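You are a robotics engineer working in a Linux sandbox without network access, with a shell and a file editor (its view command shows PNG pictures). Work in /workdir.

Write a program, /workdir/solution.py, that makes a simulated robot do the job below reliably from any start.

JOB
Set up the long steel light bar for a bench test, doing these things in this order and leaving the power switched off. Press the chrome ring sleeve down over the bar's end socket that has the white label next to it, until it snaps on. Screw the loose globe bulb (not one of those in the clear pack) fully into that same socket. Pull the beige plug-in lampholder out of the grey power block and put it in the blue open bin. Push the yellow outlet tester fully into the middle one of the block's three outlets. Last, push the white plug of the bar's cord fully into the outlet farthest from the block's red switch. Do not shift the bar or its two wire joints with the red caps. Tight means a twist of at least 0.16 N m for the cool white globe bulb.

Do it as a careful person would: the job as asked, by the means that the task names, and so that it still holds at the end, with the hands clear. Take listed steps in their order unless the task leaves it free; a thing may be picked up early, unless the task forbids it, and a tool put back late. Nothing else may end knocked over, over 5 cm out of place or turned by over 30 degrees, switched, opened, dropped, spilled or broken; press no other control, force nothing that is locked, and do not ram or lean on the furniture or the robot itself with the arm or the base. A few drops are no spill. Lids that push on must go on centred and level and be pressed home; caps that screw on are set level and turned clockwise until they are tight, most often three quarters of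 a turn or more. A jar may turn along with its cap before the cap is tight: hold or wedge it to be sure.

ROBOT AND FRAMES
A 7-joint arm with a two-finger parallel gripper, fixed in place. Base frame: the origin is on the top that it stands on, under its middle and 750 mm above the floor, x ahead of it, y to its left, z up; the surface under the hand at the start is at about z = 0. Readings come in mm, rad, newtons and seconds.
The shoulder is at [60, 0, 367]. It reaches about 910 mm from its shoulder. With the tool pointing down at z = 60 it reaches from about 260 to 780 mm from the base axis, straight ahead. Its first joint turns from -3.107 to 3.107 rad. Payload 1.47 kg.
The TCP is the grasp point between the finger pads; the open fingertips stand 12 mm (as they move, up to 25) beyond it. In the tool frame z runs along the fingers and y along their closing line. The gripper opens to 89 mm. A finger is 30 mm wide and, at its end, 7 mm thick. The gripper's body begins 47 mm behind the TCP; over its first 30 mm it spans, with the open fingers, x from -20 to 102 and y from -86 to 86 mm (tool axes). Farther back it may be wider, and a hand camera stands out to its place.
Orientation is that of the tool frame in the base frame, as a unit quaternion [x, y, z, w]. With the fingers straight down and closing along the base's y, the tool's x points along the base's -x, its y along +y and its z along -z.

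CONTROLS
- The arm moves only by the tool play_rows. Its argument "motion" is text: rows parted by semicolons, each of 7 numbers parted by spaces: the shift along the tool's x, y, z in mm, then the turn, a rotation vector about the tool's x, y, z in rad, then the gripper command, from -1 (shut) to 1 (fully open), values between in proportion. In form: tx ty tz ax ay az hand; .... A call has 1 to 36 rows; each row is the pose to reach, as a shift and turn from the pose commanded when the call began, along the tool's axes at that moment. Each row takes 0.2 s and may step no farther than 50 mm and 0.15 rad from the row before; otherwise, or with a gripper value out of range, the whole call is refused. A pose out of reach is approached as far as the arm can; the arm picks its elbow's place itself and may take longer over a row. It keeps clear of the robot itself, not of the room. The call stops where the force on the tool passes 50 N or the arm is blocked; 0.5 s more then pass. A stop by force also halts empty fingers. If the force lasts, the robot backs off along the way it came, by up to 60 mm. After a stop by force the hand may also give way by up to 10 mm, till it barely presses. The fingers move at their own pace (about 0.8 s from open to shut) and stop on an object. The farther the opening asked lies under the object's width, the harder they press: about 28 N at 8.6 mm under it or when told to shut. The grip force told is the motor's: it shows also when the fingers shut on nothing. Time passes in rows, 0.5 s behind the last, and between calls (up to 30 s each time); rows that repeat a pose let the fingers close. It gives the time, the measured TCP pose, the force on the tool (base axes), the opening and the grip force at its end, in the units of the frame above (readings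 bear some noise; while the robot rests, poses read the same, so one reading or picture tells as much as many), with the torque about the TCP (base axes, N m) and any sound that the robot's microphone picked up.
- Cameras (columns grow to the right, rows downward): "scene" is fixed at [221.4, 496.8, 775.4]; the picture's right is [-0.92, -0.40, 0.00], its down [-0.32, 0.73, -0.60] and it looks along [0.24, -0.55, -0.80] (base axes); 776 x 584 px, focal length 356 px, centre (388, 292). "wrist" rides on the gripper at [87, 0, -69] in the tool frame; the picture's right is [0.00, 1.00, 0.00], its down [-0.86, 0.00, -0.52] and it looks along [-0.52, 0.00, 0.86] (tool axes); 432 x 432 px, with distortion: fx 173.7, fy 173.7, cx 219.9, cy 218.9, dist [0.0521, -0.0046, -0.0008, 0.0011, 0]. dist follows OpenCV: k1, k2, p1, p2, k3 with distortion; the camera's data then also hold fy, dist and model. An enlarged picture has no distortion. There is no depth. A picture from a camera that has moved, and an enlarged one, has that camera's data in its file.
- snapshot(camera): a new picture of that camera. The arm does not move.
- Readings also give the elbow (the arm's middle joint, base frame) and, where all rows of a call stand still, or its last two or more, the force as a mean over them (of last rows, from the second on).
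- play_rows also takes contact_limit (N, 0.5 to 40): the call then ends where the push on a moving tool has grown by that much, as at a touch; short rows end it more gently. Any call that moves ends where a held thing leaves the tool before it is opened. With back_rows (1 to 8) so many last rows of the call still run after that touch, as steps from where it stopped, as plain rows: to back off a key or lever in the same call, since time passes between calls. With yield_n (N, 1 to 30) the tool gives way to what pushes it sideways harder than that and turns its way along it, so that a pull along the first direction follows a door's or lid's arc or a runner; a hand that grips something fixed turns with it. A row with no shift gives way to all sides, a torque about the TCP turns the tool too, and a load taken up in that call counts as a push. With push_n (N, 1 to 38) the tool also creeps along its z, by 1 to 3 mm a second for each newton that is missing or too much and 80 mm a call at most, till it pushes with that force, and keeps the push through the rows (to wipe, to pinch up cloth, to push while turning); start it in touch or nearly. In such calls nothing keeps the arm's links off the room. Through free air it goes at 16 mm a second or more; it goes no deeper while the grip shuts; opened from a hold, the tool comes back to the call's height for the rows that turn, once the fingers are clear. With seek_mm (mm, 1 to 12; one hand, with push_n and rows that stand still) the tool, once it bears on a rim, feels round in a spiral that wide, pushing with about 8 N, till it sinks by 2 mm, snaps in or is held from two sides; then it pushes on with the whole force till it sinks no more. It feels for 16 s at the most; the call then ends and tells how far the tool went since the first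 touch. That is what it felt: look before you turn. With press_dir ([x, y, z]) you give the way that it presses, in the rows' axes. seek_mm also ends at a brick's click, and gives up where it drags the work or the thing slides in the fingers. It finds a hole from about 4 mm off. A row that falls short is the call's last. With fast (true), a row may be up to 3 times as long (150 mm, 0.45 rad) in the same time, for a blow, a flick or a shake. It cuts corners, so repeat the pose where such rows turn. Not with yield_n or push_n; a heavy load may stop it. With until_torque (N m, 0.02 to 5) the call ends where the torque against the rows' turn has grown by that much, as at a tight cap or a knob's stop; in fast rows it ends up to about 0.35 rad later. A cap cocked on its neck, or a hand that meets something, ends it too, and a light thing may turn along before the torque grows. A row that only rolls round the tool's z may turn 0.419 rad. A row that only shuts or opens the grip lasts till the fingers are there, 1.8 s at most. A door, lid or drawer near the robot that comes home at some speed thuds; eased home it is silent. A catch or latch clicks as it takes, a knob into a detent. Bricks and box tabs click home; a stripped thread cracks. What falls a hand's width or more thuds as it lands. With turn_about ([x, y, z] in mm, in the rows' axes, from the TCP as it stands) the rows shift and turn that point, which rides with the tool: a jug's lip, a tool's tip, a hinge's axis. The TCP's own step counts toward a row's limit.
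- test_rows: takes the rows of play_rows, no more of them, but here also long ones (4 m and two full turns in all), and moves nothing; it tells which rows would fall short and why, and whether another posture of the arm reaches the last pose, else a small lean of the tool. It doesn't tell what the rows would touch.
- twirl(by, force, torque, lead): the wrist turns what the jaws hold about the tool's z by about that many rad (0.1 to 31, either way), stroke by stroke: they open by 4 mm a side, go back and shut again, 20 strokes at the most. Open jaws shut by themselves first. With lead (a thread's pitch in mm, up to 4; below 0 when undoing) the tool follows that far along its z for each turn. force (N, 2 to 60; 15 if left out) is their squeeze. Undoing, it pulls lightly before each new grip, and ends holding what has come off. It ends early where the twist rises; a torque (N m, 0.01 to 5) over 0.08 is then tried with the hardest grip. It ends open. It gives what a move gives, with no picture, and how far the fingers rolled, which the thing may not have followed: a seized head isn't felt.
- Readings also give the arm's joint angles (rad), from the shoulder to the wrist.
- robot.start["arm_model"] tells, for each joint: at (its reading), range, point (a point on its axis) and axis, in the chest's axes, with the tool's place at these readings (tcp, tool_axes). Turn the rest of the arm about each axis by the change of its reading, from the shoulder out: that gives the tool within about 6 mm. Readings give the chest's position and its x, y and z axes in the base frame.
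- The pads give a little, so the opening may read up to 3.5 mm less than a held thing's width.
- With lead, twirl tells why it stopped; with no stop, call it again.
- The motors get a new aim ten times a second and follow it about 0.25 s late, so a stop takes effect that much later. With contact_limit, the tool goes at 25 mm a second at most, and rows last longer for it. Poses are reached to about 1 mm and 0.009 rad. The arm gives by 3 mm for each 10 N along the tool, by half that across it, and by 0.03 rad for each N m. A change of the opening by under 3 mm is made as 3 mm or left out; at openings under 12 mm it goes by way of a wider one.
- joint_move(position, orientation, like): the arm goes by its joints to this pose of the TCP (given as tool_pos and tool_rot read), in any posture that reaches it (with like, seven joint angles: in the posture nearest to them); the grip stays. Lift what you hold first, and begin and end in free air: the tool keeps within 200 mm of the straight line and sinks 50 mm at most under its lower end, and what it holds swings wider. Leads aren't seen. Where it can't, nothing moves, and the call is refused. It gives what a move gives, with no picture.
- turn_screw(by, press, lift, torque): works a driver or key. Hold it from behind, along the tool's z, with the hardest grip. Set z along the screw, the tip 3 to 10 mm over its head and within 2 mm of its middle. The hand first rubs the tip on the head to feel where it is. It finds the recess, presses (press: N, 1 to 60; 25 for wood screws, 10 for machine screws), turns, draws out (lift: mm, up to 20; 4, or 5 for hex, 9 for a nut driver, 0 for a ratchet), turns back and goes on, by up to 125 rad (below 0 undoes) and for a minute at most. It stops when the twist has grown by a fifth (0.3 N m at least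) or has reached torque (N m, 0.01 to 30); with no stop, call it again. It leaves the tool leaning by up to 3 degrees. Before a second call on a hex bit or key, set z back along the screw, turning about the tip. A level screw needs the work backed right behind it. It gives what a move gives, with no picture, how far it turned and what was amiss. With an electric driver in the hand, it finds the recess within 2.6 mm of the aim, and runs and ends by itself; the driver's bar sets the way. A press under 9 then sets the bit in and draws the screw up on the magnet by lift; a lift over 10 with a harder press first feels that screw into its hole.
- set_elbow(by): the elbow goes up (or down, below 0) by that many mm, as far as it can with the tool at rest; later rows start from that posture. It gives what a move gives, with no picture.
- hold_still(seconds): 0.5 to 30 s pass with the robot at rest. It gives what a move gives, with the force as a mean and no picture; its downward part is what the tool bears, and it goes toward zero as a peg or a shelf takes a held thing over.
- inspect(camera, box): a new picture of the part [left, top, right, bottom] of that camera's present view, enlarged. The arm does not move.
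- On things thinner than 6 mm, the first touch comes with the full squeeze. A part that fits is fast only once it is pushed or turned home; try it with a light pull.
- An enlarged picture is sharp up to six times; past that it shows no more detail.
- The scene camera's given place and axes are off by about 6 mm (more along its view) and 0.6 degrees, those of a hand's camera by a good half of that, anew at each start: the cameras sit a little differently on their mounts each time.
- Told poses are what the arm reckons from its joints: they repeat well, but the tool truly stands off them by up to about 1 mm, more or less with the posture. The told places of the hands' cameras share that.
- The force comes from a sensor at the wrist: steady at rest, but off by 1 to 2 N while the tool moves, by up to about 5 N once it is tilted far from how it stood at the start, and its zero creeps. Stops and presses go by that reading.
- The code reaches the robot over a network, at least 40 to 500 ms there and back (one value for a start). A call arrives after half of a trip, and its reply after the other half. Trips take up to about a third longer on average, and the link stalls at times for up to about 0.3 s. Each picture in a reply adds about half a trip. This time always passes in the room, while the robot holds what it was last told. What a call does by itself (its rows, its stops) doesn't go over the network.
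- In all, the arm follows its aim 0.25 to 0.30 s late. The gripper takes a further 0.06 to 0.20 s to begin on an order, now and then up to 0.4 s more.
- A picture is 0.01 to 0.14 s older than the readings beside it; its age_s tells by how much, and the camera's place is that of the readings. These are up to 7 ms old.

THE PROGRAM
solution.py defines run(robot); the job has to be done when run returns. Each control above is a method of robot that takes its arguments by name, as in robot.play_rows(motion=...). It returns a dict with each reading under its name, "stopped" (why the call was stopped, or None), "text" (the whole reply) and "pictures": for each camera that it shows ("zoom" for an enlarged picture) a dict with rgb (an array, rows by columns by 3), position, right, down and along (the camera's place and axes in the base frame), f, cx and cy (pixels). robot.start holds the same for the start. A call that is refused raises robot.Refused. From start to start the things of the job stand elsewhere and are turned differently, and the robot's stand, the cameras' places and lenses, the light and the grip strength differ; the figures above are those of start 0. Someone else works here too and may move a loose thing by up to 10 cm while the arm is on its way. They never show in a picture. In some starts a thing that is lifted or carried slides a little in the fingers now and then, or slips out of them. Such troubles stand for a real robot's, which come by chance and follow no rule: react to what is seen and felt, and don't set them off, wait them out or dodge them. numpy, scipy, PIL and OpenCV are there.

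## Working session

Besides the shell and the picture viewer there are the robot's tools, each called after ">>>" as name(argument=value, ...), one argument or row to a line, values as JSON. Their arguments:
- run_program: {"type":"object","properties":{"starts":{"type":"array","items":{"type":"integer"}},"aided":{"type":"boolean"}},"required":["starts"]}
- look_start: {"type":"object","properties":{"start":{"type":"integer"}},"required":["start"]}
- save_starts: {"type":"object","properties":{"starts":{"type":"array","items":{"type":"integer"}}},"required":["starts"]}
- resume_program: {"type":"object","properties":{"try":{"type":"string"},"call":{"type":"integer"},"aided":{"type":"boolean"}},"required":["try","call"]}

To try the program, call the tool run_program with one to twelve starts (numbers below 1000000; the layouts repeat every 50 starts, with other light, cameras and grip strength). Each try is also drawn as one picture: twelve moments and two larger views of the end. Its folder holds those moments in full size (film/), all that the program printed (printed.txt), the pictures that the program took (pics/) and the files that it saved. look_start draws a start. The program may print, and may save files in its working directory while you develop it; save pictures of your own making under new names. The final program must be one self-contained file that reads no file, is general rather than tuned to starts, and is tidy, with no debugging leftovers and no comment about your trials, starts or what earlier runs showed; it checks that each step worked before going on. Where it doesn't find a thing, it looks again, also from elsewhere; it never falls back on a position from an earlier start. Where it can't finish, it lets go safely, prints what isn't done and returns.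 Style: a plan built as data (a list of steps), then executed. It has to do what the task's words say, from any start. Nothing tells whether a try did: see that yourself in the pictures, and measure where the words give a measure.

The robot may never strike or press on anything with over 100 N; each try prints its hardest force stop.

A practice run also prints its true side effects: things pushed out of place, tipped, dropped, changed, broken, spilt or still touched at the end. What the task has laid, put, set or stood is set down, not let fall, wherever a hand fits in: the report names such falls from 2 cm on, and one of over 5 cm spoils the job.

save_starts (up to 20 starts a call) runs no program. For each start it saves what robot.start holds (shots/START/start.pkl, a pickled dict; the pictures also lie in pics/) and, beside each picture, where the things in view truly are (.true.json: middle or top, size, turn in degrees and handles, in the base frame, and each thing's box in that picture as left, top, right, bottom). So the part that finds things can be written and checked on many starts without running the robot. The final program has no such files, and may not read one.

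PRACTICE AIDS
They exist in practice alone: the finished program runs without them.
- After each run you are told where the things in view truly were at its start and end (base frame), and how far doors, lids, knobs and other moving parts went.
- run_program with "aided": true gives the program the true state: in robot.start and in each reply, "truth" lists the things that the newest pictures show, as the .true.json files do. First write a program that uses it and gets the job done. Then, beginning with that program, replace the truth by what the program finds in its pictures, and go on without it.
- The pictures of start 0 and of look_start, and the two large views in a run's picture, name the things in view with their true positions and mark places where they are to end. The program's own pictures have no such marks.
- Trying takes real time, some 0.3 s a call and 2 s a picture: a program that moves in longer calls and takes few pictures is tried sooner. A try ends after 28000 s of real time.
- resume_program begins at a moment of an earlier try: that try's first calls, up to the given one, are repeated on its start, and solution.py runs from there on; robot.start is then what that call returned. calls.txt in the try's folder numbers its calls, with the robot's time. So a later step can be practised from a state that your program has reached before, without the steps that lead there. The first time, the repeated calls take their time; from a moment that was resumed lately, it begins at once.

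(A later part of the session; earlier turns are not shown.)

```bash
cd /workdir && ls && wc -l src/* && cat src/1_geometry* src/2_arm*
```

```text
__pycache__
base.py
build.sh
dev.py
dv.py
ed.py
exp.py
exp_collect.py
kin.py
lg.sh
lib.py
log.txt
mont.py
mounts.pkl
off.py
om.py
pics
res.py
runs
sh.sh
shots
show.py
solution.py
sp.py
src
src_v1
start0
t1.py
t2.py
t3.py
t4.py
t5.py
t6.py
tab.py
tab2.py
tab3.py
v
vis.py
  126 src/1_geometry.py
  333 src/2_arm.py
  289 src/3_eye.py
  108 src/4_things.py
  306 src/5_bench.py
  453 src/6_job.py
 1615 total
"""Sets up a steel light bar for a bench test.

The hand camera finds every thing; the arm then works through the list of
steps in build_plan(). Lengths are in mm, forces in N and named angles in
degrees. All places are in the base frame unless a thing's own frame is named.
"""
import itertools
from collections import namedtuple
from functools import partial

import cv2
import numpy as np
from scipy import ndimage, optimize
from scipy.spatial.transform import Rotation

UP = np.array([0.0, 0.0, 1.0])
norm = np.linalg.norm


class Trouble(Exception):
    """Something did not go as it should; the step may be tried again."""


class OutOfReach(Trouble):
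    """The arm has no way to a pose."""


class Moved(Trouble):
    """A thing is not where it was seen."""


class BadHold(Trouble):
    """A thing has to be laid down and taken anew."""


# ---------------------------------------------------------------- geometry

def unit(v):
    v = np.asarray(v, float)
    return v / np.maximum(norm(v, axis=-1, keepdims=True), 1e-9)


def level(azimuth):
    """The level direction with this azimuth."""
    return np.array([np.cos(np.radians(azimuth)), np.sin(np.radians(azimuth)), 0.0])


def azimuth_of(v):
    return np.degrees(np.arctan2(v[1], v[0]))


def wrapped(angle):
    return (angle + 180) % 360 - 180


def turn(axis, angle):
    return cv2.Rodrigues(unit(axis) * np.radians(angle))[0]


def turn_vector(R):
    return Rotation.from_matrix(R).as_rotvec()


def axes_from(z, x):
    """The rotation with this z axis whose x axis lies nearest to x."""
    z = unit(z)
    x = unit(x - z * (z @ x))
    return np.column_stack([x, np.cross(z, x), z])


def pointing_down(azimuth, tilt=0.0):
    """Tool axes with the camera on the side of azimuth and the fingers tilted to that side."""
    return turn(UP, azimuth) @ turn([0, 1, 0], -tilt) @ np.diag([1.0, -1.0, -1.0])


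def grid(*spans):
    return np.array(list(itertools.product(*spans)), float)


class Pose:
    """A position and a rotation. Calling it takes points from its frame to the outer one."""

    def __init__(self, p=(0, 0, 0), R=np.eye(3)):
        self.p, self.R = np.array(p, float), np.array(R, float)

    def __call__(self, points):
        return np.asarray(points, float) @ self.R.T + self.p

    def __matmul__(self, other):
        return Pose(self(other.p), self.R @ other.R)

    def local(self, points):
        return (np.asarray(points, float) - self.p) @ self.R

    def inverse(self):
        return Pose(-self.p @ self.R, self.R.T)

    def moved(self, shift):
        return Pose(self.p + shift, self.R)

    def raised(self, height):
        return self.moved(height * UP)

    def backed(self, distance):
        return self.moved(-distance * self.R[:, 2])

    def angle_to(self, other):
        return np.degrees(norm(turn_vector(self.R.T @ other.R)))

    @property
    def yaw(self):
        return azimuth_of(self.R[:, 0])


def standing(x, y, z=0.0, yaw=0.0):
    return Pose([x, y, z], turn(UP, yaw))


def curve(start, points, end, step=50):
    """Poses from start to end by way of some points, turning evenly as they go."""
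    corners = np.array([start.p, *points, end.p])
    marks = np.r_[0, np.cumsum(norm(np.diff(corners, axis=0), axis=1) + 1e-6)]
    whole = turn_vector(start.R.T @ end.R)
    return [Pose([np.interp(share * marks[-1], marks, values) for values in corners.T],
                 start.R @ Rotation.from_rotvec(share * whole).as_matrix())
            for share in np.linspace(0, 1, int(max(marks[-1] / step, norm(whole) / 0.3)) + 2)[1:]]


# ---------------------------------------------------------------- the arm and the room

FULL_OPENING = 88.9
WRIST_LENGTH = 247.0        # from the TCP back to the wrist's bend
ELBOW_RANGE = 0.82, 3.06    # rad; it jams where stretched straight, and the arm meets itself where folded
HAND_POINTS = np.array(     # corners of the gripper's body and its camera, tool frame
    [(x, side * y, z) for side in (1, -1) for x, y, z in [
        (20, 30, -47), (-20, 30, -47), (38, 45, -80), (-38, 45, -80), (60, 21, -55),
        (100, 21, -61), (116, 21, -87), (90, 21, -110), (-65, 25, -110), (-65, 25, -150)]], float)


def tip_length(width):
    """How far the fingertips stand beyond the TCP at this opening."""
    return np.sqrt(55 ** 2 - (width / 2 - 9) ** 2) - 30


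class Kinematics:
    """Joint angles to tool pose and back."""

    def __init__(self, start):
        model, chest = start["arm_model"], np.array(start["chest position"])
        self.rest = np.array(model["at"])
        self.low, self.high = np.array(model["range"]).T
        self.low[3], self.high[3] = ELBOW_RANGE
        self.points, self.axes = np.array(model["point"]) + chest, unit(model["axis"])
        self.tool = Pose(np.array(model["tcp"]) + chest, np.array(model["tool_axes"]).T)
        self.shoulder = self.points[1]

    def forward(self, q):
        """The tool's pose, and a point and the direction of each joint's axis."""
        turns = Rotation.from_rotvec(self.axes * (q - self.rest)[:, None]).as_matrix()
        R, t = np.eye(3), np.zeros(3)
        points, axes = np.empty((2, 7, 3))
        for i in range(7):
            points[i], axes[i] = R @ self.points[i] + t, R @ self.axes[i]
            R = R @ turns[i]
            t = points[i] - R @ self.points[i]
        return Pose(t, R) @ self.tool, points, axes

    def solve(self, pose, q):
        """The posture near q that reaches the pose with the elbow up, or None."""
        for attempt in range(45):
            tool, points, axes = self.forward(q)
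            miss = np.r_[(pose.p - tool.p) / 300, cv2.Rodrigues(pose.R @ tool.R.T)[0].ravel()]
            jacobian = np.vstack([np.cross(axes, tool.p - points).T / 300, axes.T])
            inverse = np.linalg.solve(jacobian @ jacobian.T + 1e-3 * np.eye(6), jacobian).T
            step = inverse @ miss
            if attempt < 25:
                ease = np.clip(q, self.low + 0.3, self.high - 0.3) - q
                ease[2] -= 0.5 * q[2]
                step += 0.8 * (ease - inverse @ jacobian @ ease)
            size = np.abs(step).max()
            if size < 0.01 and np.abs(miss).max() < 0.002:
                return q
            q = np.clip(q + step * min(1, 0.5 / max(size, 1e-9)), self.low + 0.03, self.high - 0.03)
        return None

    def postures(self, pose):
        """The different postures that reach a pose."""
        wrist = pose.backed(WRIST_LENGTH).p - self.shoulder
        found = []
        if norm(wrist) > 780:
            return found
        for twist, bend in (0, 1.2), (1.3, 1.0), (-1.3, 1.0), (0, -0.6):
            seed = np.array([np.arctan2(wrist[1], wrist[0]), 0, 0, 2.1, twist, bend, 0])
            x = self.forward(seed)[0].R.T @ pose.R[:, 0]
            roll = np.arctan2(x[1], x[0])
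            for seed[6] in [roll] if abs(roll) < 2.2 else [2.6, -2.6]:
                q = self.solve(pose, seed.copy())
                if q is not None and all(np.abs(q - other).max() > 0.3 for other in found):
                    found.append(q)
        return found

    def strain(self, q):
        """Grows toward the joints' ends and with a swung-out elbow."""
        room = np.minimum(q - self.low, self.high - q)
        room[3] += 0.25
        return 12 * (np.maximum(0.5 - room, 0) ** 2).sum() + 0.5 * q[2] ** 2 + 0.25 * q[4] ** 2 + 0.1 * q[6] ** 2


class Room:
    """What the arm has to keep clear of, as named boxes with rounded edges."""

    def __init__(self):
        self.solids = {}
        self.put("table", Pose(), (-2000, -2000, -100), (2000, 2000, 0))

    def put(self, name, pose, low, high, rounding=0.0):
        self.solids[name] = pose, np.array(low, float), np.array(high, float), rounding

    def remove(self, name):
        self.solids.pop(name, None)

    def gap_to(self, name, points):
        pose, low, high, rounding = self.solids[name]
        local = pose.local(points)
        beyond = np.maximum(low - local, local - high)
        return norm(np.maximum(beyond, 0), axis=-1) + np.minimum(beyond.max(axis=-1), 0) - rounding

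    def gaps(self, points, skip=()):
        """Each point's distance from the nearest solid."""
        return np.min([self.gap_to(name, points) for name in self.solids if name not in skip], axis=0)


class Arm:
    """Plans and makes the moves, and keeps the newest readings."""

    def __init__(self, robot):
        self.robot, self.kin, self.room = robot, Kinematics(robot.start), Room()
        self.sounds, self.refused = "", []
        self.take(robot.start)
        self.aim = self.pose    # the pose last commanded
        self.opening = self.width if self.reply["finger_force"] < 5 else 0.0
        self.room.put("column", Pose(self.kin.shoulder), (0, 0, -400), (0, 0, 30), 70)
        self.room.put("stand", Pose(), (-145, -218, 0), (135, 218, 100))
        eye = np.array(robot.start["pictures"]["scene"]["position"])
        post = np.array([-105, np.sign(eye[1]) * 170, eye[2] + 40])
        self.room.put("post", Pose(post), (0, 0, -1000), (0, 0, 0), 30)
        self.room.put("boom", Pose(post, axes_from(eye - post, UP)), (0, 0, 0), (0, 0, norm(eye - post)), 45)

    def take(self, reply):
        self.reply = reply
        self.pose = Pose(reply["tool_pos"], Rotation.from_quat(reply["tool_rot"]).as_matrix())
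        self.q, self.width = np.array(reply["joint angles"]), reply["gripper_width"]
        self.force, self.moment = np.array(reply["contact_force"]), np.array(reply["moment"])
        self.sounds += "".join(line for line in reply["text"].splitlines() if line.startswith("heard"))
        return reply

    # Planning

    def hand_gap(self, pose, opening, skip=()):
        """The least distance between the hand and the room; fingertips may go near the table."""
        half, tip = opening / 2, tip_length(opening)
        fingers = [(x, side * (half + out), z) for x in (-15, 0, 15) for side in (1, -1)
                   for out, z in ((7, tip), (12, tip - 35), (28, -30), (42, -55))]
        gaps = self.room.gaps(pose(np.vstack([HAND_POINTS, fingers])), (*skip, "table"))
        wrist = self.room.gaps(pose([(0, 0, -z) for z in (120, 160, 200, WRIST_LENGTH)]), skip) - 46
        return min(gaps.min(), wrist.min(), pose(HAND_POINTS)[:, 2].min())

    def link_gap(self, q, skip=()):
        """The least distance between the forearm and the room."""
        points = self.kin.forward(q)[1]
        forearm = np.linspace(points[3], points[4], 7)
        return min(self.room.gaps(forearm[:4], (*skip, "column")).min(),
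                   self.room.gaps(forearm[4:], skip).min()) - 55

    def rate(self, path, opening, skip=()):
        """The cost and the first posture of the best way to follow these poses in one go."""
        best = np.inf, None
        gap = min(self.hand_gap(pose, opening, skip) for pose in path if pose is not self.pose)
        if gap < 3:
            return best
        for first in [self.q] if path[0] is self.pose else self.kin.postures(path[0]):
            if any(np.abs(first - q).max() < 0.15 for q in self.refused):
                continue
            q, worst, least = first, 0.0, gap
            for pose in path:
                before, q = q, self.kin.solve(pose, q)
                if q is None or np.abs(q - before).max() > 1.7:
                    break
                worst, least = max(worst, self.kin.strain(q)), min(least, self.link_gap(q, skip) + 3)
            else:
                cost = worst + max(0.0, 20 - least) / 10 + 0.02 * ((first - self.q) ** 2).sum()
                if least >= 3 and cost < best[0]:
                    best = cost, first
        return best

    def choose(self, options, opening, skip=(), good=0.5):
        """Picks among (penalty, paths, label); gives the label, its very first pose and the posture there.

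        Every path of an option has to be within reach. A cost within `good` of
        the best that could still come ends the search.
        """
        best = np.inf, None
        for penalty, paths, label in sorted(options, key=lambda option: option[0]):
            if penalty + good >= best[0]:
                break
            total, postures = penalty, []
            for path in paths:
                cost, q = self.rate(path, opening, skip)
                total += cost / len(paths)
                postures.append(q)
                if total >= best[0]:
                    break
            else:
                best = total, label, paths[0][0], postures[0]
        if best[1] is None:
            raise OutOfReach("there is no way to reach it")
        return best[1:]

    def leant(self, tips, R, axis=None):
        """The tool with its fingertips at a point, leant about an axis as far as the arm's reach calls for."""
        axis = np.cross(UP, tips - self.kin.shoulder) if axis is None else axis
        for lean in sorted(range(-60, 61, 3), key=abs):
            tool = Pose(tips, turn(axis, lean) @ R).backed(tip_length(18)).raised(15 * abs(level(lean)[1]))
            if 290 < norm(tool.backed(WRIST_LENGTH).p - self.kin.shoulder) < 695:
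                break
        return tool

    def travel_gap(self, q):
        tool = self.kin.forward(q)[0]
        load = self.room.gaps(tool([(0, 0, 30)]))[0] - 35
        return min(self.hand_gap(tool, self.width), self.link_gap(q), load)

    def is_free(self, stops):
        """Whether the joints can go straight from each of these postures to the next."""
        way = np.vstack([np.linspace(a, b, int(np.abs(b - a).max() / 0.1) + 3)[1:] for a, b in zip(stops, stops[1:])])
        ends = [(q, self.travel_gap(q) - 4) for q in (stops[0], stops[-1])]
        return all(self.travel_gap(q) >= min(25, *(gap + 15 * np.abs(q - end).max() for end, gap in ends))
                   for q in way[:-1])

    def detours(self, a, b):
        """Lists of postures by which the arm might go from a to b, the plainest first."""
        def lifted(q, height):
            higher = self.kin.solve(self.kin.forward(q)[0].raised(height), q)
            return q - (0, height / 400, 0, 0, 0, 0, 0) if higher is None else higher

        def tucked(q):
            return np.array([q[0], -0.45, 0, 2.6, 0, 1.0, q[6]])

        middle = (a + b) / 2
        yield []
        for height in 50, 110, 180:
            yield [lifted(middle, height)]
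            yield [lifted(a, height), lifted(b, height)]
        yield [tucked(middle)]
        yield [lifted(a, 110), tucked(middle), lifted(b, 110)]
        yield [lifted(a, 110), tucked(a), tucked(b), lifted(b, 110)]
        for scatter in np.random.default_rng(0).normal(0, 0.4, (60, 7)):
            between = np.clip((middle + tucked(middle)) / 2 + scatter, self.kin.low + 0.1, self.kin.high - 0.1)
            yield [lifted(a, 60), between, lifted(b, 60)]

    def route(self, goal):
        """Postures that lead to the goal through free air."""
        for between in self.detours(self.q, goal):
            stops = [self.q, *between, goal]
            if self.is_free(stops):
                return stops
        raise OutOfReach("there is no free way for the arm")

    # Moving

    def approach(self, options, opening, skip=()):
        """Travels to the beginning of the best option that there is a way to, and gives its label."""
        for _ in range(5):
            label, pose, posture = self.choose(options, opening, skip)
            try:
                self.travel(pose, posture)
                return label
            except OutOfReach:
                self.refused.append(posture)
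        raise OutOfReach("there is no free way for the arm")

    def travel(self, pose, goal):
        """Goes through free air to a pose, in the given posture."""
        stops = self.route(goal)
        postures = [q for a, b in zip(stops, stops[1:])
                    for q in np.linspace(a, b, int(np.abs(b - a)[:6].max() / 0.6) + 2)[1:]]
        for q in postures:
            tool = pose if q is postures[-1] else self.kin.forward(q)[0]
            quaternion = Rotation.from_matrix(tool.R).as_quat()
            try:
                self.take(self.robot.joint_move(position=tool.p.tolist(), orientation=quaternion.tolist(),
                                                like=q.tolist()))
                self.aim = self.pose if self.reply["stopped"] else tool
            except self.robot.Refused as refusal:
                way = [self.pose, *curve(self.pose, [], tool)]
                if self.rate(way, self.width)[1] is None:
                    raise OutOfReach(f"a move was refused: {refusal}") from None
                self.line(tool, stride=25)
            if self.reply["stopped"]:
                raise Trouble(f"a move was stopped: {self.reply['stopped']}")

    def play(self, rows, **options):
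        """Plays rows of a shift and a turn along the tool's axes; tells whether they were stopped."""
        hand = np.clip(2 * self.opening / FULL_OPENING - 1, -1, 1)
        motion = "; ".join(" ".join(f"{value:.5f}" for value in (*row, hand)) for row in rows)
        reply = self.take(self.robot.play_rows(motion=motion, **options))
        end = self.aim @ Pose(rows[-1][:3], Rotation.from_rotvec(rows[-1][3:]).as_matrix())
        short = "out of reach" in reply["text"]
        self.aim = self.pose if reply["stopped"] or short or "push_n" in options else end
        if short and not reply["stopped"] and norm(self.pose.p - end.p) > 3:
            raise Trouble("the arm fell short of a pose")
        return bool(reply["stopped"])

    def line(self, pose, stride=40.0, touch=None):
        """Goes straight to a pose. With touch, a push of that size ends it; tells whether one did."""
        options = {"contact_limit": touch} if touch else {}
        while True:
            end = np.r_[self.aim.local(pose.p), turn_vector(self.aim.R.T @ pose.R)]
            if norm(end[:3]) < 0.2 and norm(end[3:]) < 0.003:
                return False
            count = int(max(norm(end[:3]) / stride, norm(end[3:]) / min(0.13, stride / 150))) + 1
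            stopped = self.play(np.linspace(np.zeros(6), end, count + 1)[1:37], **options)
            if stopped or count <= 36:
                return stopped

    def settle(self, pose):
        """In free air, takes out what is left between the tool and a pose close by."""
        self.line(pose, stride=10)
        for _ in range(3):
            if norm(self.pose.p - pose.p) > 1.2 or self.pose.angle_to(pose) > 0.8:
                self.aim = self.pose
                self.line(pose, stride=10)

    def grip(self, opening):
        """Sets the opening (0 shuts the fingers on what lies between them) and gives the width."""
        self.opening = opening
        self.play(np.zeros((2, 6)))
        return self.width

    def nudge(self, shift, **options):
        """One row that shifts the tool's aim; tells whether it was stopped."""
        return self.play([np.r_[shift @ self.aim.R, 0, 0, 0]], **options)

    def press(self, most, enough=lambda: False):
        """Pushes straight down, ever harder, till there is a snap, `enough` says so or the force is `most`."""
        aim, idle = self.pose.p.copy(), self.force[2]
        for _ in range(40):
            if self.heard("snap") or enough() or self.force[2] - idle >= most:
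                return
            step = np.clip((most - self.force[2] + idle) / 4, 1.0, 2.5)
            if self.nudge(np.r_[np.clip(0.7 * (aim - self.pose.p)[:2], -1, 1), -step]):
                return

    def listen(self):
        self.sounds = ""

    def heard(self, sound):
        """Whether this sound has come since the last listen()."""
        return sound in self.sounds
```

```bash
cd /workdir && cat src/3_eye* src/4_things*
```

```text
# ---------------------------------------------------------------- outlines
# A part of an outline takes camera places (n, 3) in the thing's frame and gives
# edge points (n, m, 3), the edges' directions there and which of them count.

def drawn(points, directions):
    def part(eyes):
        shape = (len(eyes), len(points), 3)
        return np.broadcast_to(points, shape), np.broadcast_to(directions, shape), np.ones(shape[:2], bool)
    return part


def segment(a, b, count):
    points = np.linspace(a, b, 2 * count + 1)[1::2]
    return drawn(points, np.tile(unit(np.subtract(b, a)), (count, 1)))


def ring(centre, radius, count):
    outward = np.array([level(angle) for angle in np.arange(count) * 360 / count])
    return drawn(centre + radius * outward, np.cross(UP, outward))


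def rectangle(centre, half_x, half_y, count, corner=0.0):
    """The four sides of a level rectangle, short of its rounded corners."""
    x, y = half_x - corner, half_y - corner
    return [segment(np.add(centre, a), np.add(centre, b), count) for side in (1, -1) for a, b in (
        ((side * half_x, -y, 0), (side * half_x, y, 0)), ((-x, side * half_y, 0), (x, side * half_y, 0)))]


def ball(radius, count):
    angles = (np.arange(count) * 2 * np.pi / count)[:, None]

    def part(eyes):
        distance = np.maximum(norm(eyes, axis=1), 1.1 * radius)[:, None, None]
        toward = eyes[:, None] / distance
        u = unit(np.cross(toward, [0.1, 1, 0]))
        outward = u * np.cos(angles) + np.cross(toward, u) * np.sin(angles)
        near = radius / distance
        points = radius * (near * toward + np.sqrt(1 - near ** 2) * outward)
        return points, np.cross(toward, outward), np.ones(points.shape[:2], bool)
    return part


def brick(low, high, rounding, spacing):
    """The silhouette of a box with rounded edges; a rod is a box that is all rounding."""
    low, high = np.add(low, rounding), np.subtract(high, rounding)
    points, directions, faces = [], [], []
    for axis in np.nonzero(high - low > 1)[0]:
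        others = np.eye(3)[[axis - 1, axis - 2]]
        for signs in grid((1, -1), (1, -1)):
            normals = others * signs[:, None]
            count = max(1, round((high - low)[axis] / spacing))
            for place in np.linspace(low[axis], high[axis], 2 * count + 1)[1::2]:
                point = np.where(normals.sum(axis=0) > 0, high, low)
                point[axis] = place
                points.append(point), directions.append(np.eye(3)[axis]), faces.append(normals)
    points, directions, faces = np.array(points), np.array(directions), np.array(faces)

    def part(eyes):
        sight = eyes[:, None] - points
        outward = unit(np.cross(sight, directions))
        outward *= np.sign((outward * faces.sum(axis=1)).sum(axis=2, keepdims=True))
        grazed = (sight * faces[:, 0]).sum(axis=2) * (sight * faces[:, 1]).sum(axis=2) < 0
        return points + rounding * outward, np.broadcast_to(directions, sight.shape), grazed
    return part


class Outline:
    """The edges that a thing shows. `core` is a box inside it that hides what lies behind."""

    def __init__(self, parts, size, core=None, tinted=False):
        self.parts, self.size, self.core, self.tinted = parts, size, core, tinted

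    def seen_from(self, eyes):
        points, directions, shown = (np.concatenate(arrays, axis=1)
                                     for arrays in zip(*(part(eyes) for part in self.parts)))
        if self.core is not None:
            sight = eyes[:, None] - points + 1e-6
            a, b = ((np.array(corner) - points) / sight for corner in self.core)
            shown = shown & (np.maximum(np.minimum(a, b).max(axis=2), 0) > np.maximum(a, b).min(axis=2))
        return points, directions, shown


# ---------------------------------------------------------------- pictures

class View:
    """A picture with its camera; `mount` corrects the camera's told place on the tool."""

    def __init__(self, picture, tool, width, mount):
        self.rgb, self.tool, self.width = picture["rgb"], tool, width
        axes = np.column_stack([picture["right"], picture["down"], picture["along"]])
        self.told = tool.inverse() @ Pose(picture["position"], axes)
        self.focal = np.array([picture["f"], picture.get("fy", picture["f"])])
        self.centre = np.array([picture["cx"], picture["cy"]]) - 0.5
        self.distortion = np.array(picture.get("dist", np.zeros(5)), float)
        self.set_mount(mount)
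        self.clear = self.clear_of_hand()
        self.fields = {}

    def set_mount(self, mount):
        self.camera = self.tool @ mount @ self.told

    def project(self, points):
        """Pixel places of points; those behind the camera land far outside."""
        local = self.camera.local(points)
        depth = np.maximum(local[..., 2], 1e-3)
        x, y = np.clip(local[..., 0] / depth, -2, 2), np.clip(local[..., 1] / depth, -2, 2)
        k1, k2, p1, p2, _ = self.distortion
        r = x * x + y * y
        gain = 1 + k1 * r + k2 * r * r
        return self.centre + self.focal * np.stack([x * gain + 2 * p1 * x * y + p2 * (r + 2 * x * x),
                                                    y * gain + 2 * p2 * x * y + p1 * (r + 2 * y * y)], axis=-1)

    def clear_of_hand(self):
        """1 where the picture shows the room, 0 where the gripper is in the way."""
        clear = np.ones(self.rgb.shape[:2], np.float32)
        half, tip = self.width / 2, tip_length(self.width)
        pieces = [grid((-30, 28), (-62, 62), (-70, -46))]
        for side in 1, -1:
            pieces.append(grid((-16, 16), side * (half + np.array([-1, 13])), (tip + 1.5, tip - 40)))
            pieces.append(np.vstack([grid((-17, 17), side * (half + np.array([2, 26])), (tip - 32, tip - 55)),
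                                     grid((-17, 17), side * np.array([20, half + 45]), (-60,))]))
        for piece in pieces:
            cv2.fillConvexPoly(clear, cv2.convexHull(self.project(self.tool(piece)).astype(np.int32)), 0)
        return clear

    def logs(self, blur):
        return cv2.GaussianBlur(np.log(self.rgb.astype(np.float32) + 14), (0, 0), blur)

    def edges(self, tinted, spread):
        """How clearly an edge runs through each pixel, as a vector at twice the edge's angle."""
        if (tinted, spread) not in self.fields:
            if spread:
                field = cv2.GaussianBlur(self.edges(tinted, 0), (0, 0), spread) * np.hypot(1, spread / 1.5)
                field[..., 2] = self.clear
            else:
                blur = 0.8 if self.distortion.any() else 1.3
                logs = self.logs(blur)
                if tinted:
                    logs = logs - 0.85 * logs.mean(axis=2, keepdims=True)
                dy, dx = np.gradient(logs, axis=(0, 1))
                xx, yy, xy = (dx * dx).sum(axis=2), (dy * dy).sum(axis=2), (dx * dy).sum(axis=2)
                scale = cv2.dilate(xx + yy, np.ones((5, 5))) + 5 * np.median(xx + yy) + 1e-6
                field = np.dstack([(yy - xx) / scale, -2 * xy / scale, np.ones_like(xx)]) * self.clear[..., None]
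            self.fields[tinted, spread] = field.astype(np.float32)
        return self.fields[tinted, spread]

    def agreement(self, outline, places, rotations, slack):
        """For each trial pose: the edge strength along the outline, its length in view and in all."""
        eyes = np.einsum("nji,nj->ni", rotations, self.camera.p - places)
        points, directions, shown = outline.seen_from(eyes)
        turned = rotations.transpose(0, 2, 1)
        points = points @ turned + places[:, None]
        pixels = self.project(points)
        dx, dy = np.moveaxis(unit(self.project(points + 0.1 * directions @ turned) - pixels), 2, 0)
        spread = slack * self.focal[0] / np.median(norm(eyes, axis=1))
        field = self.edges(outline.tinted, 0 if spread < 0.6 else 2 ** (round(2 * np.log2(spread)) / 2))
        field = cv2.remap(field, pixels.astype(np.float32), None, cv2.INTER_LINEAR)
        weight = shown * field[..., 2]
        strength = field[..., 0] * (dx * dx - dy * dy) + field[..., 1] * 2 * dx * dy
        return (strength * weight).sum(axis=1), weight.sum(axis=1), shown.sum(axis=1)

    def from_above(self, image, centre, span, pitch):
        """An image of this view laid out on a level square round centre, and each cell's place."""
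        steps = np.arange(-span, span + pitch, pitch)
        places = centre + np.dstack(np.meshgrid(steps, steps, [0.0], indexing="ij"))
        return cv2.remap(image, self.project(places).astype(np.float32), None, cv2.INTER_LINEAR), places

    def patches(self, colour, centre, span):
        """The middles of the patches of a colour at centre's height, largest first."""
        logs = self.logs(0.7)
        tints = np.dstack([logs[..., 0] - logs[..., 1], logs[..., 1] - logs[..., 2]])
        tints -= np.clip(np.median(tints, axis=(0, 1)), -0.1, 0.1)
        coloured = np.all((tints > colour.low) & (tints < colour.high), axis=2) * self.clear
        pitch = span / 200
        cells, places = self.from_above(coloured, centre, span, pitch)
        labels, count = ndimage.label(ndimage.binary_dilation(cells > 0.5, iterations=int(colour.gap / pitch) + 1))
        labels[cells <= 0.5] = 0
        areas = np.bincount(labels.ravel(), minlength=count + 1)[1:] * pitch ** 2
        return [places[labels == i + 1].mean(axis=0) for i in np.argsort(-areas) if colour.least < areas[i] < colour.most]


Match = namedtuple("Match", "pose score")


def scores_of(outline, views, places, rotations, slack):
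    scores = []
    for first in range(0, len(places), 2000):
        batch = slice(first, first + 2000)
        strength, seen, whole = np.sum([view.agreement(outline, places[batch], rotations[batch], slack)
                                        for view in views], axis=0)
        scores.append(strength / np.maximum(seen, 0.6 * whole / len(views) + 1e-6))
    return np.concatenate(scores)


def fit(outline, views, guess, reach, step, finest=0.1, axes=np.eye(3), keep=4):
    """The poses near a guess at which an outline lies best on the pictures' edges, best first.

    reach gives how far to search along and about the three axes; the search
    starts with trials `step` apart and narrows down on the `keep` best.
    """
    scale = np.repeat([1, np.radians(1) * outline.size], 3)
    reach = np.array(reach, float) * scale
    free = reach > 0
    trials = grid(*(np.arange(-np.ceil(r / step), np.ceil(r / step) + 1) * step for r in reach))
    around = grid(*((-1, 0, 1) if f else (0,) for f in free))

    def rated(trials):
        places = guess.p + trials[:, :3] @ axes.T
        rotations = Rotation.from_rotvec(trials[:, 3:] @ axes.T / outline.size).as_matrix() @ guess.R
        return scores_of(outline, views, places, rotations, max(0.55 * step, 0.2)), places, rotations

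    scores, leaders = rated(trials)[0], []
    while len(leaders) < keep and scores.max() > -np.inf:
        leaders.append(trials[scores.argmax()])
        scores[np.abs(trials - leaders[-1]).max(axis=1) < 2.5 * step] = -np.inf
    leaders = np.array(leaders)
    while step > finest:
        step /= 2
        for _ in range(6):
            trials = leaders[:, None] + step * around
            best = rated(trials.reshape(-1, 6))[0].reshape(len(leaders), -1).argmax(axis=1)
            leaders = trials[np.arange(len(leaders)), best]
            if not around[best].any():
                break
    scores, places, rotations = rated(leaders)
    return [Match(Pose(places[i], rotations[i]), scores[i]) for i in np.argsort(-scores)]


def best_of(matches):
    return max(matches, key=lambda match: match.score, default=Match(None, 0.0))


class Eye:
    """The hand camera."""

    def __init__(self, arm):
        self.arm, self.mount = arm, Pose()
        self.lens = self.view_of(arm.robot.start, "wrist")

    def view_of(self, reply, name):
        return View(reply["pictures"][name], self.arm.pose, self.arm.width, self.mount)

    def wide(self):
        return self.view_of(self.arm.robot.snapshot(camera="wrist"), "wrist")

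    def zoom(self, point, radius):
        """An enlarged picture of what lies within radius of a point."""
        self.lens.tool = self.arm.pose
        self.lens.set_mount(self.mount)
        size = self.lens.rgb.shape[0]
        middle = self.lens.project(point)
        half = np.clip(self.lens.focal[0] * radius / max(self.lens.camera.local(point)[2], 1), 36, size / 2)
        u, v = np.clip(middle, half, size - half)
        box = [int(u - half), int(v - half), int(u + half), int(v + half)]
        return self.view_of(self.arm.robot.inspect(camera="wrist", box=box), "zoom")

    def pose_to_see(self, point, distance, azimuth, slant=0.0):
        """The tool pose from which the camera looks at a point, slanted from azimuth's side."""
        told = self.lens.told
        inward = np.degrees(np.arctan2(-told.R[0, 2], told.R[2, 2]))
        R = pointing_down(azimuth, inward - slant)
        return Pose(point - R @ told([0, 0, distance]), R)


def calibrate(outline, views, poses, height):
    """The camera's mount, and the place of a flat thing at this height, that make all views agree.

    poses tells where the thing seems to be in each view.
    """
    marks = outline.seen_from(1000 * UP[None])[0][0]
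    seen = [view.project(pose(marks)) for view, pose in zip(views, poses)]
    pivot = Pose(views[0].told.p)

    def unpack(x):
        mount = pivot @ Pose(x[:3], Rotation.from_rotvec(x[3:6], degrees=True).as_matrix()) @ pivot.inverse()
        return mount, standing(*x[6:])

    def misses(x):
        mount, pose = unpack(x)
        out = [x[:3] / 4, x[3:6] / 0.5, [(x[8] - height) / 0.5]]
        for view, pixels in zip(views, seen):
            view.set_mount(mount)
            millimetres = norm(view.camera.p - pose.p) / view.focal[0]
            out.append((view.project(pose(marks)) - pixels).ravel() * millimetres / np.sqrt(len(marks)) / 0.15)
        return np.concatenate(out)

    return unpack(optimize.least_squares(misses, np.r_[np.zeros(6), poses[0].p, poses[0].yaw]).x)


# ---------------------------------------------------------------- the things
# Block: origin on the middle outlet's face, y away from the red switch, earth holes toward -x.
# Bar: origin in the rim of the labelled socket, y along the bar, the label toward -x.
# Tester and plug: x along the prongs, which lie side by side along y; the earth pin is toward z.
# Sleeve and lampholder: origin in the upper rim. Bulb: in the globe's middle. Bin: in its rim.

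BLOCK_TOP = 40.0
OUTLET_PITCH = 50.0
SWITCH = np.array([0.0, -147.0, 0.0])
RIM_HEIGHT = 41.5

# Bounds of log(red / green) and log(green / blue), of a patch's area, and the gap that it bridges.
Colour = namedtuple("Colour", "low high least most gap")
RED = Colour((0.45, -0.3), (3, 0.4), 100, 1500, 0)
YELLOW = Colour((0.02, 0.3), (0.55, 3), 150, 5000, 6)
BLUE = Colour((-3, -3), (-0.05, -0.2), 4000, 50000, 4)
BRASS = Colour((0.02, 0.25), (0.5, 3), 4, 300, 7)

# rests: the ways it can lie on the table; radius: its size; least: the score that proves it is there;
# bulk: the corners and rounding of a box that holds it.
Thing = namedtuple("Thing", "name outline rests colour radius least bulk")


def outlet(y):
    return [*rectangle((0, y, 0), 18, 18, 4, corner=6), ring((-11.5, y, 0), 2.4, 8),
            *(part for side in (1, -1) for part in rectangle((0, y + side * 6.35, 0), 3.75, 1.1, 2))]


def blades(root, z):
    return [brick((root, y - 0.75, z - 3.2), (root + 16, y + 0.75, z + 3.2), 0.3, 3) for y in (-6.35, 6.35)]


def lying(roll, height):
    return Pose(height * UP, turn([1, 0, 0], roll))


OUTLETS = Outline([*outlet(0), *outlet(OUTLET_PITCH)], 50)
BLOCK_FROM_SWITCH = Outline([*rectangle(-SWITCH, 18, 18, 3, corner=5),
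                             *rectangle(-SWITCH + (0, OUTLET_PITCH, 0), 18, 18, 3, corner=5),
                             *rectangle(-SWITCH + (0, -85, 0), 31, 164, 8, corner=4)], 200)
SOCKET = Outline([ring((0, 0, 0), 17.3, 20), ring((0, 0, 0), 14.5, 32)], 17)
BAR = Outline([ring((0, 0, 0), 14.5, 14), ring((0, 145, 0), 15, 8),
               *rectangle((-28.3, 39.5, 2 - RIM_HEIGHT), 14.2, 25, 6),
               segment((-50, -23.5, 2 - RIM_HEIGHT), (50, -23.5, 2 - RIM_HEIGHT), 6),
               *(segment((x, -23, -30), (x, 130, -30), 6) for x in (-53, 53))], 90)

SLEEVE = Thing("sleeve", Outline([ring((0, 0, 0), 24.2, 40), ring((0, 0, -21), 24, 14)], 25),
               [Pose(22 * UP)], None, 30, 0.3, ((-24, -24, -22), (24, 24, 0), 0))
BULB = Thing("bulb", Outline([ball(38, 48)], 38), [Pose(61.5 * UP)], None, 45, 0.3, ((0, 0, -30), (0, 0, 0), 38))
LAMPHOLDER = Thing("lampholder", Outline([ring((0, 0, 0), 17.3, 24), ring((0, 0, 0), 14, 24)], 17),
                   [Pose(81 * UP)], None, 25, 0.25, ((-18, -18, -57), (18, 18, 0), 0))
BIN = Thing("bin", Outline([brick((-52, -80, -75), (52, 80, 0), 3, 12)], 90, tinted=True),
            [Pose(75 * UP)], BLUE, 110, 0.25, ((-53, -83, -75), (53, 83, 0), 0))

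LABEL_UP, LABEL_DOWN = lying(0, 13.5), lying(180, 13.5)
ON_ONE_SIDE, ON_OTHER_SIDE = lying(90, 15.5), lying(-90, 15.5)
ON_ITS_END = Pose(36 * UP, turn([0, 1, 0], -90))
TESTER = Thing("tester", Outline(
    [brick((-33, -15.5, -13.5), (17.5, 15.5, 13.5), 2.5, 3), *rectangle((-7.6, 0, 13.5), 18.1, 13, 6),
     *blades(17.5, -2.5), brick((15.5, -2.05, 6.95), (36, 2.05, 11.05), 2.05, 2)],
    30, core=((-32, -14.5, -12.5), (16.5, 14.5, 12.5)), tinted=True),
    [LABEL_UP, LABEL_DOWN, ON_ITS_END, ON_ONE_SIDE, ON_OTHER_SIDE],
    YELLOW, 45, 0.3, ((-36, -16, -14), (36, 16, 14), 0))
PLUG = Thing("plug", Outline(
    [*blades(9, 0), brick((-9.5, -11.7, -7.5), (7, 11.7, 7.5), 2, 3), brick((6.3, -13.7, -8), (9, 13.7, 8), 1, 4),
     brick((-25, -7.5, -5), (-11, 7.5, 5), 2, 4)], 22, core=((-9, -10.5, -6.5), (8.5, 10.5, 6.5))),
    [lying(0, 8)], BRASS, 35, 0.25, ((-25, -14, -8), (25, 14, 8), 0))
CORD = Outline([brick((-3, -25, -1), (3, 25, 5), 2.6, 3)], 25)


def search(thing, views, centre, span, allowed):
    """The matches of a thing that rests on the table within span of centre: one for each place, best first."""
    pixel = norm(views[0].camera.p - centre) / views[0].focal[0]
    step = np.clip(2 * pixel, thing.radius / 12, thing.radius / 7)
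    matches = []
    for rest in thing.rests:
        middle = Pose(np.r_[centre[:2], rest.p[2]], rest.R)
        if thing.colour is None:
            matches += fit(thing.outline, views, middle, (span, span, 0, 0, 0, 0), step, step / 12, keep=8)
            continue
        seeds = [seed for view in views for seed in view.patches(thing.colour, middle.p, span + thing.radius)]
        near = thing.radius * (0.7 if thing.colour is BRASS else 0.35)
        for seed in list(filter(allowed, seeds))[:4]:
            matches += fit(thing.outline, views, Pose(seed, rest.R), (near, near, 0, 0, 0, 180), step, step / 12)
    matches = sorted((match for match in matches if allowed(match.pose.p)), key=lambda match: -match.score)
    return [match for i, match in enumerate(matches)
            if all(norm(match.pose.p - better.pose.p) > thing.radius for better in matches[:i])]


def search_block(views):
    """The block, sought round every red patch that could be its switch."""
    matches = [match for view in views for seed in view.patches(RED, np.r_[view.camera.p[:2], BLOCK_TOP], 450)
               for match in fit(BLOCK_FROM_SWITCH, [view], Pose(seed), (10, 10, 0, 0, 0, 180), 6, 0.5, keep=2)]
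    best = best_of(matches)
    return Match(best.pose and best.pose @ Pose(-SWITCH), best.score)


def search_bar(views, allowed):
    """The bar's labelled end, sought round everything that looks like a socket."""
    matches = []
    for view in views:
        below = Pose(np.r_[view.camera.p[:2], RIM_HEIGHT])
        for socket in fit(SOCKET, [view], below, (340, 340, 0, 0, 0, 0), 5, 1, keep=10):
            if allowed(socket.pose.p):
                matches += fit(BAR, [view], socket.pose, (3, 3, 0, 0, 0, 180), 4, 0.5, keep=2)
    return best_of(matches)
```

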